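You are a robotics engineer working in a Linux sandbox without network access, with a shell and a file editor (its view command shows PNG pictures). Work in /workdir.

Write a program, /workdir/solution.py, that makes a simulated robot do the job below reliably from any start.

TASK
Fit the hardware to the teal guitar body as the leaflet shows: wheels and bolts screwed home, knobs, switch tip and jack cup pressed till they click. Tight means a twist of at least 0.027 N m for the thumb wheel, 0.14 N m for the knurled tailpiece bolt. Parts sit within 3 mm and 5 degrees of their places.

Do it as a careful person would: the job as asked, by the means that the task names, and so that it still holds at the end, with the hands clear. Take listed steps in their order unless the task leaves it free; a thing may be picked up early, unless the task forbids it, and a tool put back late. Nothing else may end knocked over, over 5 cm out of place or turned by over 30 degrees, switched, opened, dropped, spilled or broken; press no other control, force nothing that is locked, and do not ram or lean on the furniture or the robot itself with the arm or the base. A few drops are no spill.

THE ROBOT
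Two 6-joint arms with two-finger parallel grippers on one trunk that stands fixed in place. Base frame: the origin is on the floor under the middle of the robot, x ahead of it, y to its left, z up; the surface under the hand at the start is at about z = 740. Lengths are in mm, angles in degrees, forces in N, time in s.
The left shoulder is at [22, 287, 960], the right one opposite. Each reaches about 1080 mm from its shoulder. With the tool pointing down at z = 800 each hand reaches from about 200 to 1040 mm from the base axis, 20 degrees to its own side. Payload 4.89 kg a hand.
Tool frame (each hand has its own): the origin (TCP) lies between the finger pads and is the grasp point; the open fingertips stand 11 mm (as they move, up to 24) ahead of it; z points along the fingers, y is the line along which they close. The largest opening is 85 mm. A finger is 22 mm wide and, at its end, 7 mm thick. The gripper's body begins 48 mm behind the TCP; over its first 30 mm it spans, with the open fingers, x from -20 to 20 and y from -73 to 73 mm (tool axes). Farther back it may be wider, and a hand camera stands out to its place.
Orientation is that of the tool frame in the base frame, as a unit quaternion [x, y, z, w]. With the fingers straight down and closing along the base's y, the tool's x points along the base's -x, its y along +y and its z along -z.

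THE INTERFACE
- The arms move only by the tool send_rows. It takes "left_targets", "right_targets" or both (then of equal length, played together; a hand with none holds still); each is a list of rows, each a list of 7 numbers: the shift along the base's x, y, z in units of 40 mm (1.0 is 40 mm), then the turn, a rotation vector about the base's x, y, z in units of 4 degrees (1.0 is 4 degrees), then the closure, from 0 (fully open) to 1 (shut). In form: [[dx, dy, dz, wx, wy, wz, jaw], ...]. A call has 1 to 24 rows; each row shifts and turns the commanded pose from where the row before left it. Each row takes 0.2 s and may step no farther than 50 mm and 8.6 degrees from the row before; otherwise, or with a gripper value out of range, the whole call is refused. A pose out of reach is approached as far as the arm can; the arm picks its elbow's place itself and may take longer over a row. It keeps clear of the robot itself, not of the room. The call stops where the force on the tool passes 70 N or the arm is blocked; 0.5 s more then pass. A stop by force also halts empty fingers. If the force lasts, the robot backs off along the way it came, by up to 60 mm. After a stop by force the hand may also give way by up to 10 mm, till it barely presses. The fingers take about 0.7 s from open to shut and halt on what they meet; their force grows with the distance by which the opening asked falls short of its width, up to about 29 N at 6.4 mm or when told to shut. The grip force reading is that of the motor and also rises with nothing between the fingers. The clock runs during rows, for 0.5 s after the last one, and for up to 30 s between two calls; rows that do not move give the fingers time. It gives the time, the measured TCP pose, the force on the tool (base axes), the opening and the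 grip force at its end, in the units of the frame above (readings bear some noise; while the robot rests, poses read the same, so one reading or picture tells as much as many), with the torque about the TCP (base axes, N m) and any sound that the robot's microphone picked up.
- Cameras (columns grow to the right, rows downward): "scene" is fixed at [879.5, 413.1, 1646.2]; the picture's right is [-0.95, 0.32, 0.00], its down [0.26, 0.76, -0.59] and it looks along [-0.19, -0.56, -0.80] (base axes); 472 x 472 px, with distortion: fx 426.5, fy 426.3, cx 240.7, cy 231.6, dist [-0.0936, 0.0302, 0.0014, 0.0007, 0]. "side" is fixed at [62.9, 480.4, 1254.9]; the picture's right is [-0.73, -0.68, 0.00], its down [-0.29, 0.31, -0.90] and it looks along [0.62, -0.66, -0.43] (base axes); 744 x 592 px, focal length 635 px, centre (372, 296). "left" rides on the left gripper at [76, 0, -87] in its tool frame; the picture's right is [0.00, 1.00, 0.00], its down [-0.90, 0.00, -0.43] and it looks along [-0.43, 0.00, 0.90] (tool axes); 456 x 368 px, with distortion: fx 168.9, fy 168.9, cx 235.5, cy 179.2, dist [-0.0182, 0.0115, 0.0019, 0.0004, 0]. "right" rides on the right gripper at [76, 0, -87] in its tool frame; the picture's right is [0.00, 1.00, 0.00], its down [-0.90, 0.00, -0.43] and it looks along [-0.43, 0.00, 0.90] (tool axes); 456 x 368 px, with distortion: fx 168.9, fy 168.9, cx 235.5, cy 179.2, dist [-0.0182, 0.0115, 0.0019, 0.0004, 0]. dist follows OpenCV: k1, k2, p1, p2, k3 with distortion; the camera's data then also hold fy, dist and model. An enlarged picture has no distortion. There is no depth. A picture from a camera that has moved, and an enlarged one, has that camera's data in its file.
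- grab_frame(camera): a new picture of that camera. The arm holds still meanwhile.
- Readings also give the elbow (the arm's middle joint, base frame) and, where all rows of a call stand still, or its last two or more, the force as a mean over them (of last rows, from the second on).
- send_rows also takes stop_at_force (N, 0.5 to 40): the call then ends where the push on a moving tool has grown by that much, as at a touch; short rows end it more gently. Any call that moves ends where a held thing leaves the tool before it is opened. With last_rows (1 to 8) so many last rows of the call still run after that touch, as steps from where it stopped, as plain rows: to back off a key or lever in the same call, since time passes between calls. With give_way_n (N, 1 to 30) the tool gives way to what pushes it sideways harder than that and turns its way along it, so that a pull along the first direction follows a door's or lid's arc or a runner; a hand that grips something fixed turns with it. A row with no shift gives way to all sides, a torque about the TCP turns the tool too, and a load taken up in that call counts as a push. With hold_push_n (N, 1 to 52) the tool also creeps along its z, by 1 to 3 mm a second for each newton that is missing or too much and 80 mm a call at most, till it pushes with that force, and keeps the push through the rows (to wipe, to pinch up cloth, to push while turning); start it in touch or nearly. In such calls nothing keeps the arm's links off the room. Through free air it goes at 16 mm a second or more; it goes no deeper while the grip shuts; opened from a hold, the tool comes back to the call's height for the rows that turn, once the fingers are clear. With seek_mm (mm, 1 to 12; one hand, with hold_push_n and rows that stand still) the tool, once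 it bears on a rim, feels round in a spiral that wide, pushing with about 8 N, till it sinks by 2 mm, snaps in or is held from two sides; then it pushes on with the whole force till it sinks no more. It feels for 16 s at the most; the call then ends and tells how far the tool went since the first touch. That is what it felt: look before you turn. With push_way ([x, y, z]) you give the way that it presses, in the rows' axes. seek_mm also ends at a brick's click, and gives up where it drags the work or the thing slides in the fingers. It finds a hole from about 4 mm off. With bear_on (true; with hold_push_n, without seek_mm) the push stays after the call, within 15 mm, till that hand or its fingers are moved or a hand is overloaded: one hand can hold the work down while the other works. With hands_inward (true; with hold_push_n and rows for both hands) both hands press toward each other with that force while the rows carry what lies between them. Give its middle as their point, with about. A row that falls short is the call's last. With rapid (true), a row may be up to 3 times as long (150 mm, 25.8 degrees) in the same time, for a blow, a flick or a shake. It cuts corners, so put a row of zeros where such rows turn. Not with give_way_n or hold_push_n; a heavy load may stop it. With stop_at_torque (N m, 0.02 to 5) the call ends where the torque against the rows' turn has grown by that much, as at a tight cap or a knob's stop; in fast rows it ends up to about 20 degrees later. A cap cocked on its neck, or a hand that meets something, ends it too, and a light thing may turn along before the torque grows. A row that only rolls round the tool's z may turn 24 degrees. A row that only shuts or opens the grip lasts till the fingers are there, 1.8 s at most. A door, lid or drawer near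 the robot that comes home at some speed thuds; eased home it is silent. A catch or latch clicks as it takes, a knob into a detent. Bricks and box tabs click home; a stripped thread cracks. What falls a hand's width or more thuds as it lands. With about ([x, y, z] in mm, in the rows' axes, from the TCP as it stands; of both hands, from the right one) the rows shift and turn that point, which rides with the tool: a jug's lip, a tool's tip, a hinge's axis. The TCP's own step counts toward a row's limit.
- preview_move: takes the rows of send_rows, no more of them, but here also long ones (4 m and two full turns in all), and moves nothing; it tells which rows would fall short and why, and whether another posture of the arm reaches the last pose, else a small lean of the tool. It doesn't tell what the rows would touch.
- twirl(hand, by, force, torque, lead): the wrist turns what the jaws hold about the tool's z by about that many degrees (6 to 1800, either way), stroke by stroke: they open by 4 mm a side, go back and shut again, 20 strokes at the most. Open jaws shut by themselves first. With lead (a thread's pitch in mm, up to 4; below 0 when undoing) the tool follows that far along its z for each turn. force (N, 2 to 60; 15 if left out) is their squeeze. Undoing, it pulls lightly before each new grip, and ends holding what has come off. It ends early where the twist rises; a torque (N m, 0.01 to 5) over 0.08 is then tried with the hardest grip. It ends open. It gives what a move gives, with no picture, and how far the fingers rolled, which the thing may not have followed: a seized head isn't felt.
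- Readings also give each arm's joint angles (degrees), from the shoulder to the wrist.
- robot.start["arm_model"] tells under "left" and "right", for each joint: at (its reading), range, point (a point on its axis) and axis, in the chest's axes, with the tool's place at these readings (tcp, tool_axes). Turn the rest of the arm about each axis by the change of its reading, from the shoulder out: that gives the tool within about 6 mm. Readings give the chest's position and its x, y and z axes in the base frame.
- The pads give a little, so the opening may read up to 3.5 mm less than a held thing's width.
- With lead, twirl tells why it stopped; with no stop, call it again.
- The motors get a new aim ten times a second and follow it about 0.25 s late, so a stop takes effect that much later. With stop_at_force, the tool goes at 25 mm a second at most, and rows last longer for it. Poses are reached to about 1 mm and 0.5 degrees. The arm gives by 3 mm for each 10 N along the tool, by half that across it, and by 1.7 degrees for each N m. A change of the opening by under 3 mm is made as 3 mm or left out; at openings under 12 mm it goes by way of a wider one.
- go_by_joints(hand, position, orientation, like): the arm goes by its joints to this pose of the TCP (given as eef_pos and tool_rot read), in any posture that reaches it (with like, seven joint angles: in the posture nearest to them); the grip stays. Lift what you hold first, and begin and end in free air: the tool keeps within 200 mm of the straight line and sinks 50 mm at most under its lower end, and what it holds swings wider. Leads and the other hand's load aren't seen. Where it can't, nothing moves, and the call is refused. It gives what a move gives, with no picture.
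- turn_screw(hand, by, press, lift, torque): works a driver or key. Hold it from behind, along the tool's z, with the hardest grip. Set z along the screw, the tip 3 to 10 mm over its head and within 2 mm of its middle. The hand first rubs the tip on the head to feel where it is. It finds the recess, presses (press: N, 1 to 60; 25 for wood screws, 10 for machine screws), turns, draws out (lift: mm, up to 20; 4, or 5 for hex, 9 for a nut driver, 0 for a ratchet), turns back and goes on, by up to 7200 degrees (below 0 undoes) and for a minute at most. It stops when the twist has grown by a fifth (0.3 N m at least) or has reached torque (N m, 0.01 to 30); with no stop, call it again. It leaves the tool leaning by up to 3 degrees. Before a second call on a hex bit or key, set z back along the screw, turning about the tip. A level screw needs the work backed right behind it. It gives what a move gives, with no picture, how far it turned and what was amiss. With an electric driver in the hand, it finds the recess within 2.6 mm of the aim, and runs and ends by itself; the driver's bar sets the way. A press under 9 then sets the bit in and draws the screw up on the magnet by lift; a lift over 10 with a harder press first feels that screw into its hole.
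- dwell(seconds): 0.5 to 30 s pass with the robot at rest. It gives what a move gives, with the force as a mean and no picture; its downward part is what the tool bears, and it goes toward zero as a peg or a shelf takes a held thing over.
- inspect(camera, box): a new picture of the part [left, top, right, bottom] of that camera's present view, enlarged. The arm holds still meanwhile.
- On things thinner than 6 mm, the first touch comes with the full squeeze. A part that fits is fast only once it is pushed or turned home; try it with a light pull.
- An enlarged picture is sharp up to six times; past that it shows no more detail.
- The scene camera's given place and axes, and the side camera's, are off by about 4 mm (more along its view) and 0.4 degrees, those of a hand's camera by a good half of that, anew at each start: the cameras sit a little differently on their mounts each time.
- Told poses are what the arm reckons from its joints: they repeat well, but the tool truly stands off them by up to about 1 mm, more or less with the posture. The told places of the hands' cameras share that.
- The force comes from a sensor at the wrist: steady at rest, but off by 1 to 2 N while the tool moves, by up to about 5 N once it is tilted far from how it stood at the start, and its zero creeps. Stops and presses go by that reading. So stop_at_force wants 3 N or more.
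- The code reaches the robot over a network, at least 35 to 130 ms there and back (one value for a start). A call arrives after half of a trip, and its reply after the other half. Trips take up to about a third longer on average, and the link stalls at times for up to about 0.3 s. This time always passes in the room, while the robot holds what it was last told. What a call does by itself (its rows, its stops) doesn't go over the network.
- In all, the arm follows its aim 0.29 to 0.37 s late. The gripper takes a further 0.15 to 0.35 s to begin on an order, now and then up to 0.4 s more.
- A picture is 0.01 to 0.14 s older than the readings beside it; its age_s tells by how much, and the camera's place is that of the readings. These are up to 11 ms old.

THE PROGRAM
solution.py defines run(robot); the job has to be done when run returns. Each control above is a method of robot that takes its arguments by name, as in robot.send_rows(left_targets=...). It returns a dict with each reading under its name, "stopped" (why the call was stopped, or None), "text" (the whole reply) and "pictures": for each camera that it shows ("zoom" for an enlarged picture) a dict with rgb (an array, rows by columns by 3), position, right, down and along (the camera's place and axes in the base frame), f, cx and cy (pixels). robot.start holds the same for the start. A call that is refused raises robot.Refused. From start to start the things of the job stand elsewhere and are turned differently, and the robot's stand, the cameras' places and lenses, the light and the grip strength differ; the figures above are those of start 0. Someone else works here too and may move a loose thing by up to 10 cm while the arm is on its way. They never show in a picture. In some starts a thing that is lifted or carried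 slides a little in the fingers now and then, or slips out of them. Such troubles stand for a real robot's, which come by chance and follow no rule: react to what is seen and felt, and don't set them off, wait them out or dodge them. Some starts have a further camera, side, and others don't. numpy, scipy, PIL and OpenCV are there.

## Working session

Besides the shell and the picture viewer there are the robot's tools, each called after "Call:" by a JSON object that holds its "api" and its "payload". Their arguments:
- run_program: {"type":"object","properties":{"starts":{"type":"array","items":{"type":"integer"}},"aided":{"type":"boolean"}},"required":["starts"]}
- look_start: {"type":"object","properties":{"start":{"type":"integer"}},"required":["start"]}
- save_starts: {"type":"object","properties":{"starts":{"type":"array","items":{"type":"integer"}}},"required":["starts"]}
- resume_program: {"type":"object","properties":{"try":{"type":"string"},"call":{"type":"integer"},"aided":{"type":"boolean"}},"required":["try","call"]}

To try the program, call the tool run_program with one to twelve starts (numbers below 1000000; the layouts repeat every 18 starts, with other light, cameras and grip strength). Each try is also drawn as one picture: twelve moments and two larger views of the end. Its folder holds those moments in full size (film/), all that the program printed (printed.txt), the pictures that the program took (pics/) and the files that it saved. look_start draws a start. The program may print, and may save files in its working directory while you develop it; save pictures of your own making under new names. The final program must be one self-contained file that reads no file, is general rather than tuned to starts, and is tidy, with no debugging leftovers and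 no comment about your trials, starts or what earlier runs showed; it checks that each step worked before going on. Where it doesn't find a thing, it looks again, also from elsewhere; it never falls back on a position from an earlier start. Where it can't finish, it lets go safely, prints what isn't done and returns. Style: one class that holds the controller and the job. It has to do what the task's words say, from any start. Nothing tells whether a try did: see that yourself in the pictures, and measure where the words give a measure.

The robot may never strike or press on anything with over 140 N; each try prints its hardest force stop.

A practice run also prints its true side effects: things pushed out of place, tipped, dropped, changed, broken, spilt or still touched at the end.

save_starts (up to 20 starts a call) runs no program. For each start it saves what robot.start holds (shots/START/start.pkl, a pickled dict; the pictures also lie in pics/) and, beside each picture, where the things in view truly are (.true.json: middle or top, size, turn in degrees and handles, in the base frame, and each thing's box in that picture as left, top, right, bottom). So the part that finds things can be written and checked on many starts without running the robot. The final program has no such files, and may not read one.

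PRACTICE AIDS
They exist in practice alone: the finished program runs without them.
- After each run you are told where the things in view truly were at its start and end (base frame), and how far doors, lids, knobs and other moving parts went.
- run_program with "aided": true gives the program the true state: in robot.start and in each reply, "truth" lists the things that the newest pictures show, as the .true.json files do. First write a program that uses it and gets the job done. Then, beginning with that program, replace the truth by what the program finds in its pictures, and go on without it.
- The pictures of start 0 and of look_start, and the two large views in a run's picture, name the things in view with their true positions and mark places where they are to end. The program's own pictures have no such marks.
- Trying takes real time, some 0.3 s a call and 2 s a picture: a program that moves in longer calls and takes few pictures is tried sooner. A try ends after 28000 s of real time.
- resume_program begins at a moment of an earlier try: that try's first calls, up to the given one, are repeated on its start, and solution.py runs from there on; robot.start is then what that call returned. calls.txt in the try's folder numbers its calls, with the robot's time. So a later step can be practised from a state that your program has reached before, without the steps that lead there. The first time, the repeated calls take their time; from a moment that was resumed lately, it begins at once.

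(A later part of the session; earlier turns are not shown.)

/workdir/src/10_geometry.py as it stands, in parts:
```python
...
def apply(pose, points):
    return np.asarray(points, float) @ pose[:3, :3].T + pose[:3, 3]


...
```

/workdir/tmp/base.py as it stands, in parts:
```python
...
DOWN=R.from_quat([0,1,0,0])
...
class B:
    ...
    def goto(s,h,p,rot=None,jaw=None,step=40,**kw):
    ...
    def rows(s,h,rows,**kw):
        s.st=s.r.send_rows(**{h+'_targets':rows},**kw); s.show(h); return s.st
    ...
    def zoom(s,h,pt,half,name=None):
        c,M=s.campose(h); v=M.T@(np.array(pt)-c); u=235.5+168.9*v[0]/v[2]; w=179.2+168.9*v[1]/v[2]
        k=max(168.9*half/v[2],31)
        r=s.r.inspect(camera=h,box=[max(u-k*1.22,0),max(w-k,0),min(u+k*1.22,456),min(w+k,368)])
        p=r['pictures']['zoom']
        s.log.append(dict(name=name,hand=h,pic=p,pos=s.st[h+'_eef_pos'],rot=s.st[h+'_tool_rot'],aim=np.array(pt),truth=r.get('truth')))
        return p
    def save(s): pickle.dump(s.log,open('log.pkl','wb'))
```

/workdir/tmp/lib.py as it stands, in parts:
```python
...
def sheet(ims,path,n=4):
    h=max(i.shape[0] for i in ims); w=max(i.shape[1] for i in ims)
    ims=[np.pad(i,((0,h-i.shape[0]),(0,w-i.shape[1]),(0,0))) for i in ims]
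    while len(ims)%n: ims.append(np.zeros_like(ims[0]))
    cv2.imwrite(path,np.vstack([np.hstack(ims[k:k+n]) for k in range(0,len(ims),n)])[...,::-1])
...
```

View /workdir/start0/pics/000_scene.png

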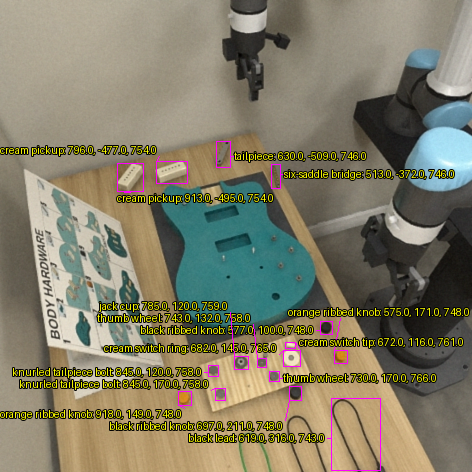

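View /workdir/start0/pics/000_side.png

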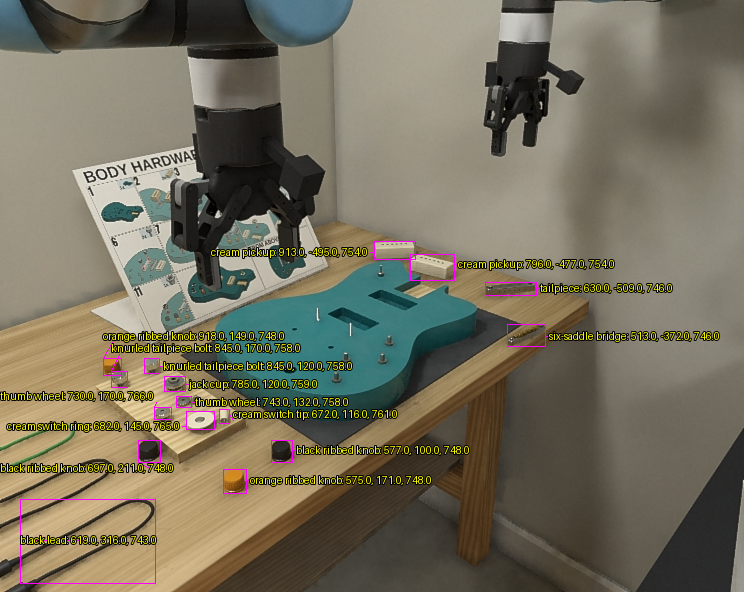

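```bash
cd /workdir; cat tmp/truth18.txt | head -60; cat solution.py; cat tmp/wall.py; cat tmp/cal4.py; python -c "
import json;d=json.load(open('shots/0/pics/000_scene.true.json'));print(json.dumps(d)[:2500])"
```

```text
== 0 []
    black lead [619.0, 316.0, 743.0] None None None ['corners', 'top_z']
    black ribbed knob [577.0, 100.0, 748.0] -2.0 0 [740.0, 756.0] []
    black ribbed knob [697.0, 211.0, 748.0] 80.0 0 [740.0, 756.0] []
    cream pickup [796.0, -477.0, 754.0] 98.0 0 [740.0, 768.0] []
    cream pickup [913.0, -495.0, 754.0] -41.0 0 [740.0, 768.0] []
    cream switch ring [682.0, 145.0, 765.0] -90.0 0 [764.0, 766.0] []
    cream switch tip [672.0, 116.0, 761.0] 73.0 84 [753.0, 770.0] []
    jack cup [785.0, 120.0, 759.0] -90.0 0 [748.0, 770.0] []
    knurled tailpiece bolt [845.0, 120.0, 758.0] -90.0 0 [743.0, 774.0] []
    knurled tailpiece bolt [845.0, 170.0, 758.0] -90.0 0 [743.0, 774.0] []
    orange ribbed knob [575.0, 171.0, 748.0] -162.0 0 [740.0, 756.0] []
    orange ribbed knob [918.0, 149.0, 748.0] 89.0 0 [740.0, 756.0] []
    six-saddle bridge [513.0, -372.0, 746.0] 170.0 0 [740.0, 753.0] []
    tailpiece [630.0, -509.0, 746.0] 146.0 0 [740.0, 753.0] []
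    thumb wheel [730.0, 170.0, 766.0] -90.0 0 [764.0, 769.0] []
    thumb wheel [743.0, 132.0, 758.0] -95.0 0 [756.0, 761.0] []
== 1 []
    black ribbed knob [534.0, -53.0, 748.0] 16.0 0 [740.0, 756.0] []
    black ribbed knob [925.0, 44.0, 748.0] -29.0 0 [740.0, 756.0] []
    cream pickup [734.0, -644.0, 754.0] 8.0 0 [740.0, 768.0] []
    cream pickup [873.0, -621.0, 754.0] 106.0 0 [740.0, 768.0] []
    cream switch ring [682.0, -5.0, 765.0] -90.0 0 [764.0, 766.0] []
    cream switch tip [784.0, -9.0, 761.0] -136.0 84 [753.0, 770.0] []
    jack cup [785.0, -30.0, 759.0] -90.0 0 [748.0, 770.0] []
    knurled tailpiece bolt [845.0, -30.0, 758.0] -90.0 0 [743.0, 774.0] []
    knurled tailpiece bolt [845.0, 20.0, 758.0] -90.0 0 [743.0, 774.0] []
    orange ribbed knob [592.0, 79.0, 748.0] -108.0 0 [740.0, 756.0] []
    orange ribbed knob [609.0, -46.0, 748.0] -67.0 0 [740.0, 756.0] []
    six-saddle bridge [652.0, -620.0, 746.0] 119.0 0 [740.0, 753.0] []
    tailpiece [554.0, -608.0, 746.0] -44.0 0 [740.0, 753.0] []
    teal guitar body [710.0, -322.0, 775.0] -90.0 0 [743.0, 807.0] []
    thumb wheel [730.0, -30.0, 766.0] -90.0 0 [764.0, 769.0] []
    thumb wheel [730.0, 20.0, 766.0] -90.0 0 [764.0, 769.0] []
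== 2 []
    black lead [669.0, 316.0, 743.0] None None None ['corners', 'top_z']
    black ribbed knob [566.0, -36.0, 748.0] 79.0 0 [740.0, 756.0] []
    black ribbed knob [583.0, 115.0, 748.0] 81.0 0 [740.0, 756.0] []
    cream pickup [864.0, -493.0, 754.0] -79.0 0 [740.0, 768.0] []
    cream pickup [970.0, -473.0, 754.0] 99.0 0 [740.0, 768.0] []
    cream switch ring [732.0, 145.0, 765.0] -90.0 0 [764.0, 766.0] []
    cream switch tip [731.0, 109.0, 761.0] -98.0 84 [753.0, 770.0] []
    jack cup [835.0, 120.0, 759.0] -90.0 0 [748.0, 770.0] []
    knurled tailpiece bolt [895.0, 120.0, 758.0] -90.0 0 [743.0, 774.0] []
    knurled tailpiece bolt [895.0, 170.0, 758.0] -90.0 0 [743.0, 774.0] []
    orange ribbed knob [647.0, 216.0, 748.0] 86.0 0 [740.0, 756.0] []
    orange ribbed knob [855.0, 228.0, 748.0] -128.0 0 [740.0, 756.0] []
    six-saddle bridge [760.0, -510.0, 746.0] 178.0 0 [740.0, 753.0] []
    tailpiece [655.0, -495.0, 746.0] 64.0 0 [740.0, 753.0] []
    thumb wheel [780.0, 120.0, 766.0] -90.0 0 [764.0, 769.0] []
    thumb wheel [780.0, 170.0, 766.0] -90.0 0 [764.0, 769.0] []
== 3 []
    black lead [669.0, 216.0, 743.0] None None None ['corners', 'top_z']
    black ribbed knob [678.0, 2.0, 748.0] -142.0 0 [740.0, 756.0] []
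    black ribbed knob [992.0, 94.0, 748.0] 118.0 0 [740.0, 756.0] []
    cream pickup [840.0, -592.0, 754.0] 150.0 0 [740.0, 768.0] []
    cream pickup [948.0, -609.0, 754.0] -87.0 0 [740.0, 768.0] []
    cream switch ring [732.0, 45.0, 765.0] -90.0 0 [764.0, 766.0] []
    cream switch tip [763.0, 4.0, 761.0] 155.0 84 [753.0, 770.0] []
    jack cup [835.0, 20.0, 759.0] -90.0 0 [748.0, 770.0] []
import numpy as np, cv2, pickle, time
from scipy.spatial.transform import Rotation as R
DOWN=R.from_quat([0,1,0,0])
def yawed(a): return R.from_euler('z',a,degrees=True)*DOWN
class B:
    def __init__(s,robot):
        s.r=robot; s.st=robot.start; s.log=[]; s.jaw={'left':0,'right':0}
        s.truth=robot.start.get('truth')
    def pose(s,h): return np.array(s.st[h+'_eef_pos']),R.from_quat(s.st[h+'_tool_rot'])
    def goto(s,h,p,rot=None,jaw=None,step=40,**kw):
        p0,r0=s.pose(h)
        if rot is None: rot=r0
        if jaw is not None: s.jaw[h]=jaw
        d=np.array(p)-p0; w=(rot*r0.inv()).as_rotvec(degrees=True)
        n=int(max(np.ceil(np.linalg.norm(d)/step),np.ceil(np.linalg.norm(w)/8),1))
        row=list(d/n/40)+list(w/n/4)+[s.jaw[h]]
        while n>0:
            s.st=s.r.send_rows(**{h+'_targets':[row]*min(n,24)},**kw); n-=24
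        s.show(h,p)
        return s.st
    def rows(s,h,rows,**kw):
        s.st=s.r.send_rows(**{h+'_targets':rows},**kw); s.show(h); return s.st
    def show(s,h,p=None):
        st=s.st
        print(f"t={st['time']} {h} aim={None if p is None else np.round(p,2)} pos={st[h+'_eef_pos']} q={st[h+'_tool_rot']} F={st[h+'_force']} T={st[h+'_torque']} w={st[h+'_width']} g={st[h+'_grasp_force']} stop={st['stopped']}")
        extra=[l for l in st['text'].split('\n') if not l.startswith(('left','right','chest','time'))]
        if extra: print('    ',extra)
    def campose(s,h):
        p,r=s.pose(h); M=r.as_matrix()
        return p+M@[76,0,-87], M@np.array([[0,1,0],[-.903,0,-.43],[-.43,0,.903]]).T
    def zoom(s,h,pt,half,name=None):
        c,M=s.campose(h); v=M.T@(np.array(pt)-c); u=235.5+168.9*v[0]/v[2]; w=179.2+168.9*v[1]/v[2]
        k=max(168.9*half/v[2],31)
        r=s.r.inspect(camera=h,box=[max(u-k*1.22,0),max(w-k,0),min(u+k*1.22,456),min(w+k,368)])
        p=r['pictures']['zoom']
        s.log.append(dict(name=name,hand=h,pic=p,pos=s.st[h+'_eef_pos'],rot=s.st[h+'_tool_rot'],aim=np.array(pt),truth=r.get('truth')))
        return p
    def save(s): pickle.dump(s.log,open('log.pkl','wb'))
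def run(robot):
    b=B(robot); b.show=lambda *a:None
    T=robot.start['truth']
    def get(n): return [x for x in T if x['name']==n]
    t=get('jack cup')[0]['centre']
    C=np.array([t[0]-75,t[1]-292.5,785.])
    def view(h,P,yaw,tilt,d,half,name):
        rot=R.from_euler('ZY',[yaw,tilt],degrees=True)*DOWN
        p0,r0=b.pose(h); y0=(r0*DOWN.inv()).as_euler('ZYX',degrees=True)[0]
        if abs(y0-yaw)>120: b.goto(h,p0,yawed((y0+yaw)/2))
        b.goto(h,np.array(P)+rot.apply([-5,0,-d]),rot)
        b.rows(h,[[0,0,0,0,0,0,0]]*2)
        b.zoom(h,P,half,name)
        r=robot.dwell(seconds=.5); b.log[-1]['after']=r[h+'_eef_pos']
    r=robot.inspect(camera='left',box=[100,100,300,300]); print(r.keys())
    b.goto('right',[450,-350,1050],DOWN)
    for yaw,tilt,d in((0,0,45),(70,0,45),(-70,0,45),(0,-25,70),(0,25,45),(0,0,120)):
        view('left',C+[-45,179,0],yaw,tilt,d,22,'jack')
    b.goto('left',[700,100,900],DOWN)
    for n,name in(('cream switch ring','ring'),('cream switch tip','tip'),('thumb wheel','wheel'),('jack cup','cup'),('knurled tailpiece bolt','bolt'),('orange ribbed knob','knob')):
        P=np.array(sorted(get(n),key=lambda x:x['centre'][0])[0]['centre'])
        for yaw,tilt,d in((0,0,45),(-80,20,45),(0,-35,70)):
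            view('left',P,yaw,tilt,d,22,name)
    b.goto('left',[500,420,1050],DOWN)
    h='right'
    for yaw,tilt,d in((0,0,45),(70,0,45),(-70,0,45),(0,-25,70),(0,25,45),(0,0,120)):
        view(h,C+[-45,179,0],yaw,tilt,d,22,'jack')
    for n,P,half in(('th',[0,97,0],50),('posts',[0,54,8],50),('cav1',[0,15,0],50),('cav2',[0,-83,0],50),('sw',[90,-148,10],22),('pot1',[-102,34,6],22)):
        for yaw,tilt,d in((0,0,60),(-70,0,60),(0,-30,70)):
            view(h,C+P,yaw,tilt,d,half,n)
    b.goto(h,C+[0,-100,150],DOWN)
    for n,name in(('cream pickup','pickup'),('six-saddle bridge','bridge'),('tailpiece','tailpiece')):
        P=np.array(sorted(get(n),key=lambda x:x['centre'][0])[0]['centre'])
        for yaw,tilt,d in((-90,-25,130),(-60,-35,130)):
            view(h,P,yaw,tilt,d,50,name)
    b.save()
exec(open('/workdir/tmp/lib.py').read())
import json
for i in range(18):
    s=pickle.load(open(f'shots/{i}/start.pkl','rb')); m=s['arm_model']['right']; T={}
    for f in glob.glob(f'shots/{i}/pics/*.true.json'):
        for t in json.load(open(f))['things']: T[(t['name'],tuple(t['centre']))]=t
    by=[t for t in T.values() if t['name']=='jack cup'][0]['centre'][1]-292.5
    out=[]
    for t in T.values():
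        if t['name'] in('cream pickup','six-saddle bridge','tailpiece'):
            best=None
            for skew,tilt,flip in sorted(itertools.product((0,-15,15,-30,30,-45,45),range(-40,56,5),(0,180)),key=lambda c:abs(c[0])*10+abs(c[1])):
                yaw=wrap(t['yaw']+90+flip+skew)
                P=tool_pose(t['centre'],yaw,tilt)@frame([0,0,-20]); r=arm_solve(m,shifted(P,[0,0,-960]))
                if r and r[1][4][1]>by-352+15 and abs(r[0][6])<168: best=(round(yaw),tilt,skew); break
            out.append(f"{t['name'][:6]} dy={t['centre'][1]-by:.0f} {best}")
    print(i,by,' | '.join(out))
exec(open('/workdir/tmp/lib.py').read())
L=pickle.load(open('runs/007_start4/log.pkl','rb'))
JACK=shape([],[(dot(),9.5,0)]); obs=[]
for e in L[:6]:
    v=vw(e,np.eye(4)); pose,s=locate([v],JACK,[frame(e['aim'])],8,[5,5,3,0,0,0])
    loc,px,n=edges_in_view(v,JACK,pose); o,c=match_edges(v,px,n,2); obs.append((v,v.pose.copy(),loc,px+n*o[:,None],n,c))
def res(x):
    out=[]
    for v,T,loc,q,n,c in obs:
        v.pose=T@frame(x[:3],x[3:6]); out.append(((project(v,loc+x[6:9])-q)*n).sum(1)*c)
    return np.r_[np.concatenate(out),x[:3]/2,x[3:6]/.2]
s=least_squares(res,np.r_[np.zeros(6),L[0]['aim']],loss='soft_l1'); print(s.x); fix=frame(s.x[:3],s.x[3:6])
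O=np.zeros(3); ims=[]
def go(name,ids,build,x0,sig,poses,spread,R=6):
    vs=[vw(L[i],fix) for i in ids]
    pose,s=locate(vs,build(*x0),poses,R,spread)
    x,pose,sh=paramfit(vs,build,x0,sig,pose,spread); m=build(*x)
    print(name,x,pose[:3,3]-O,round(lean(pose),2),round(support(vs,m,pose),2),sh.ravel())
    for v in vs:
        im=draw(v,m,pose,k=2); c=(project(v,apply(pose,[0,0,dict(bolt=24,cup=17,knob=9,tip=9).get(name,2)]))*2).astype(int); c=np.clip(c,[190,190],[912-190,746-190]); ims.append(im[c[1]-190:c[1]+190,c[0]-190:c[0]+190])
S=[3,3,2,0,0,0]
go('ring',[6,7,8],lambda r,h,rh:shape([(dot(),[(r,0,1),(r,h,1)])],[(dot(),rh,h)]),[17.5,2,6.3],[.3,.3,.3],[frame([682,45,764])],S)
go('tip',[9,10,11],lambda a,b,h,c,h2,d:shape([(dot(),[(a,0,1),(b,h,0),(c,h2,0),(d,18,0)])],[(dot(),1.8,0)],.5),[4.2,6,13.5,4.8,16.5,2.8],[.5,.3,1,.5,.5,.5],[upright([670,22,761],y)@frame(turn=[0,84,0])@frame([0,0,-9]) for y in range(0,360,15)],[3,3,3,5,5,0])
go('wheel',[12,13,14],lambda r,h,r2,rh:shape([(dot(),[(r,.5,1),(r,h-.6,0),(r2,h,1)])],[(dot(),rh,h)]),[9.9,5,9.2,2.3],[.3,.3,.3,.3],[frame([730,70,764])],S)
go('cup',[15,16,17],lambda rb,h0,r,h,r2,rh:shape([(dot(),[(rb,0,1),(rb,h0,0)]),(dot(),[(r,h0,1),(r,h-.7,0),(r2,h,1)])],[(dot(),rh,22)]),[9.3,15,14,18,13.3,3.2],[.3,1,.3,1,.3,.3],[frame([785,20,748])],S)
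go('bolt',[18,19,20],lambda rs,h0,r,c,r2:shape([(dot(),[(rs,14,0),(rs,h0,0)]),(dot(),[(r,h0,1),(r,31-c,0),(r2,31,1)])]),[3.9,21,9.9,.8,9.2],[.3,1.5,.3,.3,.3],[frame([845,70,743])],S)
go('knob',[21,22,23],lambda r0,h0,r1,r2,c,r3:shape([(dot(),[(r0,0,1),(r0,h0,0)]),(dot(),[(r1,h0,0),(r2,16-c,0),(r3,16,1)])]),[12.5,2,11.8,11.2,1.2,10.2],[.3,1,.5,.5,.5,.5],[frame([580,122,740])],S)
sheet(ims,'tmp/a.png',6)
L=pickle.load(open('runs/006_start2/log.pkl','rb'))
POT=shape([(hexagon(12),[(0,0,0),(0,3,1)]),(dot(),[(3,3,0),(3,13.2,1),(2.2,14,1)])],spacing=.4); HOLE=shape([],[(dot(),4.3,0)])
for e in L[3:]:
    if e['name'][:3] in('pot','th1','th2','jac'):
        v=vw(e,np.eye(4),1); m=dict(p=POT,t=HOLE,j=JACK)[e['name'][0]]
        pose,s=locate([v],m,[frame([*e['aim'][:2],785])],16,[3,3,0,0,0,0])
        if e['name']=='th1': o=pose[:3,3]+[41,0,0]
        print(e['name'],pose[:3,3]-o,round(s,2))
{"time_s": 0.0, "things": [{"name": "cream pickup", "centre": [913.0, -495.0, 754.0], "size": [35.0, 85.0, 28.0], "yaw": -41.0, "tilt": 0, "foot_top_z": [740.0, 768.0], "box": [117, 163, 143, 191]}, {"name": "cream pickup", "centre": [796.0, -477.0, 754.0], "size": [35.0, 85.0, 28.0], "yaw": 98.0, "tilt": 0, "foot_top_z": [740.0, 768.0], "box": [156, 161, 187, 183]}, {"name": "six-saddle bridge", "centre": [513.0, -372.0, 746.0], "size": [13.0, 88.0, 13.0], "yaw": 170.0, "tilt": 0, "foot_top_z": [740.0, 753.0], "box": [271, 164, 280, 188]}, {"name": "tailpiece", "centre": [630.0, -509.0, 746.0], "size": [18.0, 102.0, 13.0], "yaw": 146.0, "tilt": 0, "foot_top_z": [740.0, 753.0], "box": [216, 141, 230, 167]}, {"name": "cream switch ring", "centre": [682.0, 145.0, 765.0], "size": [35.0, 35.0, 2.0], "yaw": -90.0, "tilt": 0, "foot_top_z": [764.0, 766.0], "box": [283, 350, 300, 366]}, {"name": "thumb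 wheel", "centre": [730.0, 170.0, 766.0], "size": [20.0, 20.0, 5.0], "yaw": -90.0, "tilt": 0, "foot_top_z": [764.0, 769.0], "box": [269, 371, 279, 381]}, {"name": "knurled tailpiece bolt", "centre": [845.0, 170.0, 758.0], "size": [20.0, 20.0, 31.0], "yaw": -90.0, "tilt": 0, "foot_top_z": [743.0, 774.0], "box": [215, 388, 225, 400]}, {"name": "orange ribbed knob", "centre": [575.0, 171.0, 748.0], "size": [25.0, 25.0, 16.0], "yaw": -162.0, "tilt": 0, "foot_top_z": [740.0, 756.0], "box": [334, 350, 347, 363]}, {"name": "black ribbed knob", "centre": [577.0, 100.0, 748.0], "size": [25.0, 25.0, 16.0], "yaw": -2.0, "tilt": 0, "foot_top_z": [740.0, 756.0], "box": [320, 321, 332, 334]}, {"name": "thumb wheel", "centre": [743.0, 132.0, 758.0], "size": [20.0, 20.0, 5.0], "yaw": -95.0, "tilt": 0, "foot_top_z": [756.0, 761.0], "box": [257, 358, 266, 367]}, {"name": "knurled tailpiece bolt", "centre": [845.0, 120.0, 758.0], "size": [20.0, 20.0, 31.0], "yaw": -90.0, "tilt": 0, "foot_top_z": [743.0, 774.0], "box": [208, 365, 218, 376]}, {"name": "orange ribbed knob", "centre": [918.0, 149.0, 748.0], "size": [25.0, 25.0, 16.0], "yaw": 89.0, "tilt": 0, "foot_top_z": [740.0, 756.0], "box": [178, 391, 191, 405]}, {"name": "black ribbed knob", "centre": [697.0, 211.0, 748.0], "size": [25.0, 25.0, 16.0], "yaw": 80.0, "tilt": 0, "foot_top_z": [740.0, 756.0], "box": [289, 386, 301, 400]}, {"name": "cream switch tip", "centre": [672.0, 116.0, 761.0], "size": [12.0, 12.0, 18.0], "yaw": 73.0, "tilt": 84, "foot_top_z": [753.0, 770.0], "box": [285, 342, 295, 348]}, {"name": "jack cup", "centre"
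```

```bash
cd /workdir; cat > tmp/collect.py <<'EOF'
def run(robot):
    b=B(robot); b.show=lambda *a:None
    T=robot.start['truth']
    def get(n): return [x for x in T if x['name']==n]
    if get('teal guitar body'): bx,by=get('teal guitar body')[0]['centre'][:2]
    else:
        t=get('jack cup')[0]['centre']; bx,by=t[0]-75,t[1]-292.5
    def view(h,P,yaw,tilt,off,d,half,name):
        # camera at distance d from P, seeing it 'off' degrees from the tool's z
        rot=R.from_euler('ZY',[yaw,tilt],degrees=True)*DOWN
        ray=rot.apply([-np.sin(np.radians(off)),0,np.cos(np.radians(off))])
        b.goto(h,np.array(P)-ray*d-rot.apply([76,0,-87]),rot)
        b.rows(h,[[0,0,0,0,0,0,0]]*2)
        b.zoom(h,P,half,name)
        if 'lean' in b.st['text'] or b.st['stopped']: print(name,b.st['text'][-300:])
    b.goto('left',[500,420,1050],DOWN)
    view('right',[bx,by,785],0,0,5,400,230,'body')
    view('right',[bx,by+60,785],0,0,5,300,130,'body2')
    view('right',[bx+290,by,850],0,-40,15,330,190,'leaflet')
    b.goto('right',[bx-100,by-100,1000],DOWN)
    view('right',[bx-130,by-290,740],-90,-20,8,350,135,'wall0')
    view('right',[bx+130,by-290,740],-90,-20,8,350,135,'wall1')
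    b.goto('right',[bx-100,by-100,1000],DOWN)
    b.goto('right',[400,min(by-100,-330),1050],DOWN)
    view('left',[bx-130,by+280,740],0,0,5,350,160,'near')
    view('left',[bx+130,by+290,740],0,-5,10,350,160,'far')
    view('left',[bx+52,by+317,756],0,0,10,300,105,'tray')
    b.log.append(dict(name='start',truth=T,b=(bx,by),pics=robot.start['pictures']))
    b.save()
EOF
cat tmp/base.py tmp/collect.py > solution.py
```

```text
(no output)
```

Call:
{"api": "run_program", "payload": {"starts": [18,19,20,21,22,23,24,25,26], "aided": true}}

```text
start 18: the program ran to its end; ended at 35 s after 28 calls; force stops 0; side effects: none; picture: runs/008_start18/film.png
truly, at the start (base frame, mm): cream pickup middle [913.0, -495.0, 754.0], turned -41.0 degrees; cream pickup middle [796.0, -477.0, 754.0], turned 98.0 degrees; six-saddle bridge middle [513.0, -372.0, 746.0], turned 170.0 degrees; tailpiece middle [630.0, -509.0, 746.0], turned 146.0 degrees; cream switch ring middle [682.0, 145.0, 765.0], turned -90.0 degrees; thumb wheel middle [730.0, 170.0, 766.0], turned -90.0 degrees; knurled tailpiece bolt middle [845.0, 170.0, 758.0], turned -90.0 degrees; orange ribbed knob middle [575.0, 171.0, 748.0], turned -162.0 degrees; black ribbed knob middle [577.0, 100.0, 748.0], turned -2.0 degrees; thumb wheel middle [743.0, 132.0, 758.0], turned -95.0 degrees; knurled tailpiece bolt middle [845.0, 120.0, 758.0], turned -90.0 degrees; orange ribbed knob middle [918.0, 149.0, 748.0], turned 89.0 degrees; black ribbed knob middle [697.0, 211.0, 748.0], turned 80.0 degrees; cream switch tip middle [672.0, 116.0, 761.0], turned 73.0 degrees; jack cup middle [785.0, 120.0, 759.0], turned -90.0 degrees; black lead middle [619.0, 316.0, 743.0]
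truly, at the end (base frame, mm): cream pickup middle [913.0, -495.0, 754.0], turned -41.0 degrees; cream pickup middle [796.0, -477.0, 754.0], turned 98.0 degrees; six-saddle bridge middle [513.0, -372.0, 746.0], turned 170.0 degrees; tailpiece middle [630.0, -509.0, 746.0], turned 146.0 degrees; cream switch ring middle [682.0, 145.0, 765.0], turned -90.0 degrees; thumb wheel middle [730.0, 170.0, 766.0], turned -90.0 degrees; knurled tailpiece bolt middle [845.0, 170.0, 758.0], turned -90.0 degrees; orange ribbed knob middle [575.0, 171.0, 748.0], turned -162.0 degrees; black ribbed knob middle [577.0, 100.0, 748.0], turned -2.0 degrees; thumb wheel middle [743.0, 132.0, 758.0], turned -95.0 degrees; knurled tailpiece bolt middle [845.0, 120.0, 758.0], turned -90.0 degrees; orange ribbed knob middle [918.0, 149.0, 748.0], turned 89.0 degrees; black ribbed knob middle [697.0, 211.0, 748.0], turned 80.0 degrees; cream switch tip middle [672.0, 116.0, 761.0], turned 73.0 degrees; jack cup middle [785.0, 120.0, 759.0], turned -90.0 degrees; green lead middle [819.0, 316.0, 743.0]

start 19: the program ran to its end; ended at 38 s after 28 calls; force stops 0; side effects: none; picture: runs/008_start19/film.png
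truly, at the start (base frame, mm): cream pickup middle [873.0, -621.0, 754.0], turned 106.0 degrees; cream pickup middle [734.0, -644.0, 754.0], turned 8.0 degrees; six-saddle bridge middle [652.0, -620.0, 746.0], turned 119.0 degrees; tailpiece middle [554.0, -608.0, 746.0], turned -44.0 degrees; cream switch ring middle [682.0, -5.0, 765.0], turned -90.0 degrees; thumb wheel middle [730.0, 20.0, 766.0], turned -90.0 degrees; knurled tailpiece bolt middle [845.0, 20.0, 758.0], turned -90.0 degrees; orange ribbed knob middle [609.0, -46.0, 748.0], turned -67.0 degrees; black ribbed knob middle [925.0, 44.0, 748.0], turned -29.0 degrees; thumb wheel middle [730.0, -30.0, 766.0], turned -90.0 degrees; knurled tailpiece bolt middle [845.0, -30.0, 758.0], turned -90.0 degrees; orange ribbed knob middle [592.0, 79.0, 748.0], turned -108.0 degrees; black ribbed knob middle [534.0, -53.0, 748.0], turned 16.0 degrees; cream switch tip middle [784.0, -9.0, 761.0], turned -136.0 degrees; jack cup middle [785.0, -30.0, 759.0], turned -90.0 degrees; black lead middle [619.0, 166.0, 743.0]
truly, at the end (base frame, mm): cream pickup middle [873.0, -621.0, 754.0], turned 106.0 degrees; cream pickup middle [734.0, -644.0, 754.0], turned 8.0 degrees; six-saddle bridge middle [652.0, -620.0, 746.0], turned 119.0 degrees; tailpiece middle [554.0, -608.0, 746.0], turned -44.0 degrees; cream switch ring middle [682.0, -5.0, 765.0], turned -90.0 degrees; thumb wheel middle [730.0, 20.0, 766.0], turned -90.0 degrees; knurled tailpiece bolt middle [845.0, 20.0, 758.0], turned -90.0 degrees; orange ribbed knob middle [609.0, -46.0, 748.0], turned -67.0 degrees; black ribbed knob middle [925.0, 44.0, 748.0], turned -29.0 degrees; thumb wheel middle [730.0, -30.0, 766.0], turned -90.0 degrees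; knurled tailpiece bolt middle [845.0, -30.0, 758.0], turned -90.0 degrees; orange ribbed knob middle [592.0, 79.0, 748.0], turned -108.0 degrees; black ribbed knob middle [534.0, -53.0, 748.0], turned 16.0 degrees; cream switch tip middle [784.0, -9.0, 761.0], turned -136.0 degrees; jack cup middle [785.0, -30.0, 759.0], turned -90.0 degrees; green lead middle [819.0, 166.0, 743.0]

start 20: the program ran to its end; ended at 36 s after 28 calls; force stops 0; side effects: none; picture: runs/008_start20/film.png
truly, at the start (base frame, mm): cream pickup middle [970.0, -473.0, 754.0], turned 99.0 degrees; cream pickup middle [864.0, -493.0, 754.0], turned -79.0 degrees; six-saddle bridge middle [760.0, -510.0, 746.0], turned 178.0 degrees; tailpiece middle [655.0, -495.0, 746.0], turned 64.0 degrees; cream switch ring middle [732.0, 145.0, 765.0], turned -90.0 degrees; thumb wheel middle [780.0, 170.0, 766.0], turned -90.0 degrees; knurled tailpiece bolt middle [895.0, 170.0, 758.0], turned -90.0 degrees; orange ribbed knob middle [647.0, 216.0, 748.0], turned 86.0 degrees; black ribbed knob middle [583.0, 115.0, 748.0], turned 81.0 degrees; thumb wheel middle [780.0, 120.0, 766.0], turned -90.0 degrees; knurled tailpiece bolt middle [895.0, 120.0, 758.0], turned -90.0 degrees; orange ribbed knob middle [855.0, 228.0, 748.0], turned -128.0 degrees; black ribbed knob middle [566.0, -36.0, 748.0], turned 79.0 degrees; cream switch tip middle [731.0, 109.0, 761.0], turned -98.0 degrees; jack cup middle [835.0, 120.0, 759.0], turned -90.0 degrees; black lead middle [669.0, 316.0, 743.0]
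truly, at the end (base frame, mm): cream pickup middle [970.0, -473.0, 754.0], turned 99.0 degrees; cream pickup middle [864.0, -493.0, 754.0], turned -79.0 degrees; six-saddle bridge middle [760.0, -510.0, 746.0], turned 178.0 degrees; tailpiece middle [655.0, -495.0, 746.0], turned 64.0 degrees; cream switch ring middle [732.0, 145.0, 765.0], turned -90.0 degrees; thumb wheel middle [780.0, 170.0, 766.0], turned -90.0 degrees; knurled tailpiece bolt middle [895.0, 170.0, 758.0], turned -90.0 degrees; orange ribbed knob middle [647.0, 216.0, 748.0], turned 86.0 degrees; black ribbed knob middle [583.0, 115.0, 748.0], turned 81.0 degrees; thumb wheel middle [780.0, 120.0, 766.0], turned -90.0 degrees; knurled tailpiece bolt middle [895.0, 120.0, 758.0], turned -90.0 degrees; orange ribbed knob middle [855.0, 228.0, 748.0], turned -128.0 degrees; black ribbed knob middle [566.0, -36.0, 748.0], turned 79.0 degrees; cream switch tip middle [731.0, 109.0, 761.0], turned -98.0 degrees; jack cup middle [835.0, 120.0, 759.0], turned -90.0 degrees; green lead middle [869.0, 316.0, 743.0]

start 21: the program ran to its end; ended at 37 s after 28 calls; force stops 0; side effects: none; picture: runs/008_start21/film.png
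truly, at the start (base frame, mm): cream pickup middle [948.0, -608.0, 754.0], turned -87.0 degrees; cream pickup middle [840.0, -591.0, 754.0], turned 150.0 degrees; six-saddle bridge middle [730.0, -600.0, 746.0], turned -150.0 degrees; tailpiece middle [639.0, -585.0, 746.0], turned 4.0 degrees; cream switch ring middle [732.0, 45.0, 765.0], turned -90.0 degrees; thumb wheel middle [780.0, 70.0, 766.0], turned -90.0 degrees; knurled tailpiece bolt middle [895.0, 70.0, 758.0], turned -90.0 degrees; orange ribbed knob middle [620.0, 18.0, 748.0], turned -88.0 degrees; black ribbed knob middle [992.0, 94.0, 748.0], turned 118.0 degrees; thumb wheel middle [780.0, 20.0, 766.0], turned -90.0 degrees; knurled tailpiece bolt middle [895.0, 20.0, 758.0], turned -90.0 degrees; orange ribbed knob middle [630.0, 90.0, 748.0], turned 75.0 degrees; black ribbed knob middle [678.0, 2.0, 748.0], turned -142.0 degrees; cream switch tip middle [763.0, 5.0, 761.0], turned 155.0 degrees; jack cup middle [835.0, 20.0, 759.0], turned -90.0 degrees; black lead middle [669.0, 216.0, 743.0]
truly, at the end (base frame, mm): cream pickup middle [948.0, -608.0, 754.0], turned -87.0 degrees; cream pickup middle [840.0, -591.0, 754.0], turned 150.0 degrees; six-saddle bridge middle [730.0, -600.0, 746.0], turned -150.0 degrees; tailpiece middle [639.0, -585.0, 746.0], turned 4.0 degrees; cream switch ring middle [732.0, 45.0, 765.0], turned -90.0 degrees; thumb wheel middle [780.0, 70.0, 766.0], turned -90.0 degrees; knurled tailpiece bolt middle [895.0, 70.0, 758.0], turned -90.0 degrees; orange ribbed knob middle [620.0, 18.0, 748.0], turned -88.0 degrees; black ribbed knob middle [992.0, 94.0, 748.0], turned 118.0 degrees; thumb wheel middle [780.0, 20.0, 766.0], turned -90.0 degrees; knurled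 tailpiece bolt middle [895.0, 20.0, 758.0], turned -90.0 degrees; orange ribbed knob middle [630.0, 90.0, 748.0], turned 75.0 degrees; black ribbed knob middle [678.0, 2.0, 748.0], turned -142.0 degrees; cream switch tip middle [763.0, 5.0, 761.0], turned 155.0 degrees; jack cup middle [835.0, 20.0, 759.0], turned -90.0 degrees; green lead middle [869.0, 216.0, 743.0]

start 22: the program ran to its end; ended at 37 s after 28 calls; force stops 0; side effects: none; picture: runs/008_start22/film.png
truly, at the start (base frame, mm): cream pickup middle [929.0, -606.0, 754.0], turned 153.0 degrees; cream pickup middle [799.0, -593.0, 754.0], turned -7.0 degrees; six-saddle bridge middle [565.0, -589.0, 746.0], turned -120.0 degrees; tailpiece middle [679.0, -618.0, 746.0], turned -96.0 degrees; cream switch ring middle [682.0, 45.0, 765.0], turned -90.0 degrees; thumb wheel middle [730.0, 70.0, 766.0], turned -90.0 degrees; knurled tailpiece bolt middle [845.0, 70.0, 758.0], turned -90.0 degrees; orange ribbed knob middle [580.0, 122.0, 748.0], turned 134.0 degrees; black ribbed knob middle [571.0, 57.0, 748.0], turned -80.0 degrees; thumb wheel middle [730.0, 20.0, 766.0], turned -90.0 degrees; knurled tailpiece bolt middle [845.0, 20.0, 758.0], turned -90.0 degrees; orange ribbed knob middle [800.0, 136.0, 748.0], turned -98.0 degrees; black ribbed knob middle [748.0, 140.0, 748.0], turned 171.0 degrees; cream switch tip middle [670.0, 22.0, 761.0], turned -136.0 degrees; jack cup middle [785.0, 20.0, 759.0], turned -90.0 degrees; black lead middle [619.0, 216.0, 743.0]
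truly, at the end (base frame, mm): cream pickup middle [929.0, -606.0, 754.0], turned 153.0 degrees; cream pickup middle [799.0, -593.0, 754.0], turned -7.0 degrees; six-saddle bridge middle [565.0, -589.0, 746.0], turned -120.0 degrees; tailpiece middle [679.0, -618.0, 746.0], turned -96.0 degrees; cream switch ring middle [682.0, 45.0, 765.0], turned -90.0 degrees; thumb wheel middle [730.0, 70.0, 766.0], turned -90.0 degrees; knurled tailpiece bolt middle [845.0, 70.0, 758.0], turned -90.0 degrees; orange ribbed knob middle [580.0, 122.0, 748.0], turned 134.0 degrees; black ribbed knob middle [571.0, 57.0, 748.0], turned -80.0 degrees; thumb wheel middle [730.0, 20.0, 766.0], turned -90.0 degrees; knurled tailpiece bolt middle [845.0, 20.0, 758.0], turned -90.0 degrees; orange ribbed knob middle [800.0, 136.0, 748.0], turned -98.0 degrees; black ribbed knob middle [748.0, 140.0, 748.0], turned 171.0 degrees; cream switch tip middle [670.0, 22.0, 761.0], turned -136.0 degrees; jack cup middle [785.0, 20.0, 759.0], turned -90.0 degrees; green lead middle [819.0, 216.0, 743.0]

start 23: the program ran to its end; ended at 36 s after 28 calls; force stops 0; side effects: none; picture: runs/008_start23/film.png
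truly, at the start (base frame, mm): cream pickup middle [811.0, -546.0, 754.0], turned 80.0 degrees; cream pickup middle [651.0, -548.0, 754.0], turned 24.0 degrees; six-saddle bridge middle [551.0, -530.0, 746.0], turned 94.0 degrees; tailpiece middle [479.0, -594.0, 746.0], turned -53.0 degrees; cream switch ring middle [582.0, 95.0, 765.0], turned -90.0 degrees; thumb wheel middle [630.0, 120.0, 766.0], turned -90.0 degrees; knurled tailpiece bolt middle [745.0, 120.0, 758.0], turned -90.0 degrees; orange ribbed knob middle [443.0, 159.0, 748.0], turned -6.0 degrees; black ribbed knob middle [515.0, 162.0, 748.0], turned -138.0 degrees; thumb wheel middle [630.0, 70.0, 766.0], turned -90.0 degrees; knurled tailpiece bolt middle [745.0, 70.0, 758.0], turned -90.0 degrees; orange ribbed knob middle [415.0, -99.0, 748.0], turned 130.0 degrees; black ribbed knob middle [453.0, 47.0, 748.0], turned -26.0 degrees; cream switch tip middle [597.0, 51.0, 761.0], turned -57.0 degrees; jack cup middle [685.0, 70.0, 759.0], turned -90.0 degrees; black lead middle [519.0, 266.0, 743.0]
truly, at the end (base frame, mm): cream pickup middle [811.0, -546.0, 754.0], turned 80.0 degrees; cream pickup middle [651.0, -548.0, 754.0], turned 24.0 degrees; six-saddle bridge middle [551.0, -530.0, 746.0], turned 94.0 degrees; tailpiece middle [479.0, -594.0, 746.0], turned -53.0 degrees; cream switch ring middle [582.0, 95.0, 765.0], turned -90.0 degrees; thumb wheel middle [630.0, 120.0, 766.0], turned -90.0 degrees; knurled tailpiece bolt middle [745.0, 120.0, 758.0], turned -90.0 degrees; orange ribbed knob middle [443.0, 159.0, 748.0], turned -6.0 degrees; black ribbed knob middle [515.0, 162.0, 748.0], turned -138.0 degrees; thumb wheel middle [630.0, 70.0, 766.0], turned -90.0 degrees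; knurled tailpiece bolt middle [745.0, 70.0, 758.0], turned -90.0 degrees; orange ribbed knob middle [415.0, -99.0, 748.0], turned 130.0 degrees; black ribbed knob middle [453.0, 47.0, 748.0], turned -26.0 degrees; cream switch tip middle [597.0, 51.0, 761.0], turned -57.0 degrees; jack cup middle [685.0, 70.0, 759.0], turned -90.0 degrees; green lead middle [719.0, 266.0, 743.0]

start 24: the program ran to its end; ended at 38 s after 28 calls; force stops 0; side effects: none; picture: runs/008_start24/film.png
truly, at the start (base frame, mm): cream pickup middle [903.0, -602.0, 754.0], turned -16.0 degrees; cream pickup middle [811.0, -571.0, 754.0], turned -132.0 degrees; six-saddle bridge middle [562.0, -598.0, 746.0], turned -162.0 degrees; tailpiece middle [658.0, -570.0, 746.0], turned 129.0 degrees; cream switch ring middle [682.0, 45.0, 765.0], turned -90.0 degrees; thumb wheel middle [730.0, 70.0, 766.0], turned -90.0 degrees; knurled tailpiece bolt middle [845.0, 70.0, 758.0], turned -90.0 degrees; orange ribbed knob middle [546.0, 133.0, 748.0], turned 135.0 degrees; black ribbed knob middle [609.0, 66.0, 748.0], turned -140.0 degrees; thumb wheel middle [726.0, 34.0, 762.0], turned -96.0 degrees; knurled tailpiece bolt middle [845.0, 20.0, 758.0], turned -90.0 degrees; orange ribbed knob middle [613.0, 130.0, 748.0], turned 52.0 degrees; black ribbed knob middle [611.0, 10.0, 748.0], turned -40.0 degrees; cream switch tip middle [801.0, 89.0, 762.0], turned 85.0 degrees; jack cup middle [785.0, 20.0, 759.0], turned -90.0 degrees; black lead middle [619.0, 216.0, 743.0]
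truly, at the end (base frame, mm): cream pickup middle [903.0, -602.0, 754.0], turned -16.0 degrees; cream pickup middle [811.0, -571.0, 754.0], turned -132.0 degrees; six-saddle bridge middle [562.0, -598.0, 746.0], turned -162.0 degrees; tailpiece middle [658.0, -570.0, 746.0], turned 129.0 degrees; cream switch ring middle [682.0, 45.0, 765.0], turned -90.0 degrees; thumb wheel middle [730.0, 70.0, 766.0], turned -90.0 degrees; knurled tailpiece bolt middle [845.0, 70.0, 758.0], turned -90.0 degrees; orange ribbed knob middle [546.0, 133.0, 748.0], turned 135.0 degrees; black ribbed knob middle [609.0, 66.0, 748.0], turned -140.0 degrees; thumb wheel middle [726.0, 34.0, 762.0], turned -96.0 degrees; knurled tailpiece bolt middle [845.0, 20.0, 758.0], turned -90.0 degrees; orange ribbed knob middle [613.0, 130.0, 748.0], turned 52.0 degrees; black ribbed knob middle [611.0, 10.0, 748.0], turned -40.0 degrees; cream switch tip middle [801.0, 89.0, 762.0], turned 85.0 degrees; jack cup middle [785.0, 20.0, 759.0], turned -90.0 degrees; green lead middle [819.0, 216.0, 743.0]

start 25: the program ran to its end; ended at 40 s after 28 calls; force stops 0; side effects: none; picture: runs/008_start25/film.png
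truly, at the start (base frame, mm): cream pickup middle [946.0, -520.0, 754.0], turned -149.0 degrees; cream pickup middle [781.0, -653.0, 754.0], turned 98.0 degrees; six-saddle bridge middle [556.0, -607.0, 746.0], turned 55.0 degrees; tailpiece middle [597.0, -698.0, 746.0], turned 117.0 degrees; cream switch ring middle [682.0, -5.0, 765.0], turned -90.0 degrees; thumb wheel middle [730.0, 20.0, 766.0], turned -90.0 degrees; knurled tailpiece bolt middle [845.0, 20.0, 758.0], turned -90.0 degrees; orange ribbed knob middle [516.0, -31.0, 748.0], turned -88.0 degrees; black ribbed knob middle [887.0, 71.0, 748.0], turned 117.0 degrees; thumb wheel middle [730.0, -30.0, 766.0], turned -90.0 degrees; knurled tailpiece bolt middle [845.0, -30.0, 758.0], turned -90.0 degrees; orange ribbed knob middle [545.0, 124.0, 748.0], turned -102.0 degrees; black ribbed knob middle [604.0, 49.0, 748.0], turned 150.0 degrees; cream switch tip middle [805.0, 18.0, 761.0], turned -112.0 degrees; jack cup middle [785.0, -30.0, 759.0], turned -90.0 degrees; black lead middle [619.0, 166.0, 743.0]
truly, at the end (base frame, mm): cream pickup middle [946.0, -520.0, 754.0], turned -149.0 degrees; cream pickup middle [781.0, -653.0, 754.0], turned 98.0 degrees; six-saddle bridge middle [556.0, -607.0, 746.0], turned 55.0 degrees; tailpiece middle [597.0, -698.0, 746.0], turned 117.0 degrees; cream switch ring middle [682.0, -5.0, 765.0], turned -90.0 degrees; thumb wheel middle [730.0, 20.0, 766.0], turned -90.0 degrees; knurled tailpiece bolt middle [845.0, 20.0, 758.0], turned -90.0 degrees; orange ribbed knob middle [516.0, -31.0, 748.0], turned -88.0 degrees; black ribbed knob middle [887.0, 71.0, 748.0], turned 117.0 degrees; thumb wheel middle [730.0, -30.0, 766.0], turned -90.0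 degrees; knurled tailpiece bolt middle [845.0, -30.0, 758.0], turned -90.0 degrees; orange ribbed knob middle [545.0, 124.0, 748.0], turned -102.0 degrees; black ribbed knob middle [604.0, 49.0, 748.0], turned 150.0 degrees; cream switch tip middle [805.0, 18.0, 761.0], turned -112.0 degrees; jack cup middle [785.0, -30.0, 759.0], turned -90.0 degrees; green lead middle [819.0, 166.0, 743.0]

start 26: the program ran to its end; ended at 36 s after 28 calls; force stops 0; side effects: none; picture: runs/008_start26/film.png
truly, at the start (base frame, mm): cream pickup middle [782.0, -448.0, 754.0], turned -81.0 degrees; cream pickup middle [994.0, -433.0, 754.0], turned -114.0 degrees; six-saddle bridge middle [869.0, -506.0, 746.0], turned 102.0 degrees; tailpiece middle [638.0, -500.0, 746.0], turned -85.0 degrees; cream switch ring middle [732.0, 145.0, 765.0], turned -90.0 degrees; thumb wheel middle [780.0, 170.0, 766.0], turned -90.0 degrees; knurled tailpiece bolt middle [895.0, 170.0, 758.0], turned -90.0 degrees; orange ribbed knob middle [657.0, 150.0, 748.0], turned -109.0 degrees; black ribbed knob middle [816.0, 290.0, 748.0], turned -83.0 degrees; thumb wheel middle [780.0, 120.0, 766.0], turned -90.0 degrees; knurled tailpiece bolt middle [895.0, 120.0, 758.0], turned -90.0 degrees; orange ribbed knob middle [590.0, 113.0, 748.0], turned 109.0 degrees; black ribbed knob middle [907.0, 213.0, 748.0], turned 76.0 degrees; cream switch tip middle [761.0, 149.0, 761.0], turned -4.0 degrees; jack cup middle [835.0, 120.0, 759.0], turned -90.0 degrees; teal guitar body middle [760.0, -173.0, 775.0], turned -90.0 degrees
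truly, at the end (base frame, mm): cream pickup middle [782.0, -448.0, 754.0], turned -81.0 degrees; cream pickup middle [994.0, -433.0, 754.0], turned -114.0 degrees; six-saddle bridge middle [869.0, -506.0, 746.0], turned 102.0 degrees; tailpiece middle [638.0, -500.0, 746.0], turned -85.0 degrees; cream switch ring middle [732.0, 145.0, 765.0], turned -90.0 degrees; thumb wheel middle [780.0, 170.0, 766.0], turned -90.0 degrees; knurled tailpiece bolt middle [895.0, 170.0, 758.0], turned -90.0 degrees; orange ribbed knob middle [657.0, 150.0, 748.0], turned -109.0 degrees; black ribbed knob middle [816.0, 290.0, 748.0], turned -83.0 degrees; thumb wheel middle [780.0, 120.0, 766.0], turned -90.0 degrees; knurled tailpiece bolt middle [895.0, 120.0, 758.0], turned -90.0 degrees; orange ribbed knob middle [590.0, 113.0, 748.0], turned 109.0 degrees; black ribbed knob middle [907.0, 213.0, 748.0], turned 76.0 degrees; cream switch tip middle [761.0, 149.0, 761.0], turned -4.0 degrees; jack cup middle [835.0, 120.0, 759.0], turned -90.0 degrees; green lead middle [869.0, 316.0, 743.0]
```

```bash
cd /workdir; cat > tmp/s1.py <<'EOF'
exec(open('/workdir/tmp/lib.py').read())
name=sys.argv[1]; n=int(sys.argv[2]); ims=[]
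for f in sorted(glob.glob('runs/*/log.pkl')):
    if not any(k in f for k in sys.argv[3:]): continue
    ims+=[e['pic']['rgb'] for e in pickle.load(open(f,'rb')) if e['name'] in name.split(',')]
sheet(ims,'tmp/a.png',n)
EOF
python tmp/s1.py body,body2,leaflet,wall0,wall1,near,far,tray 4 008_start25; cp tmp/a.png tmp/b.png; python tmp/s1.py leaflet 3 008_
```

```text
(no output)
```

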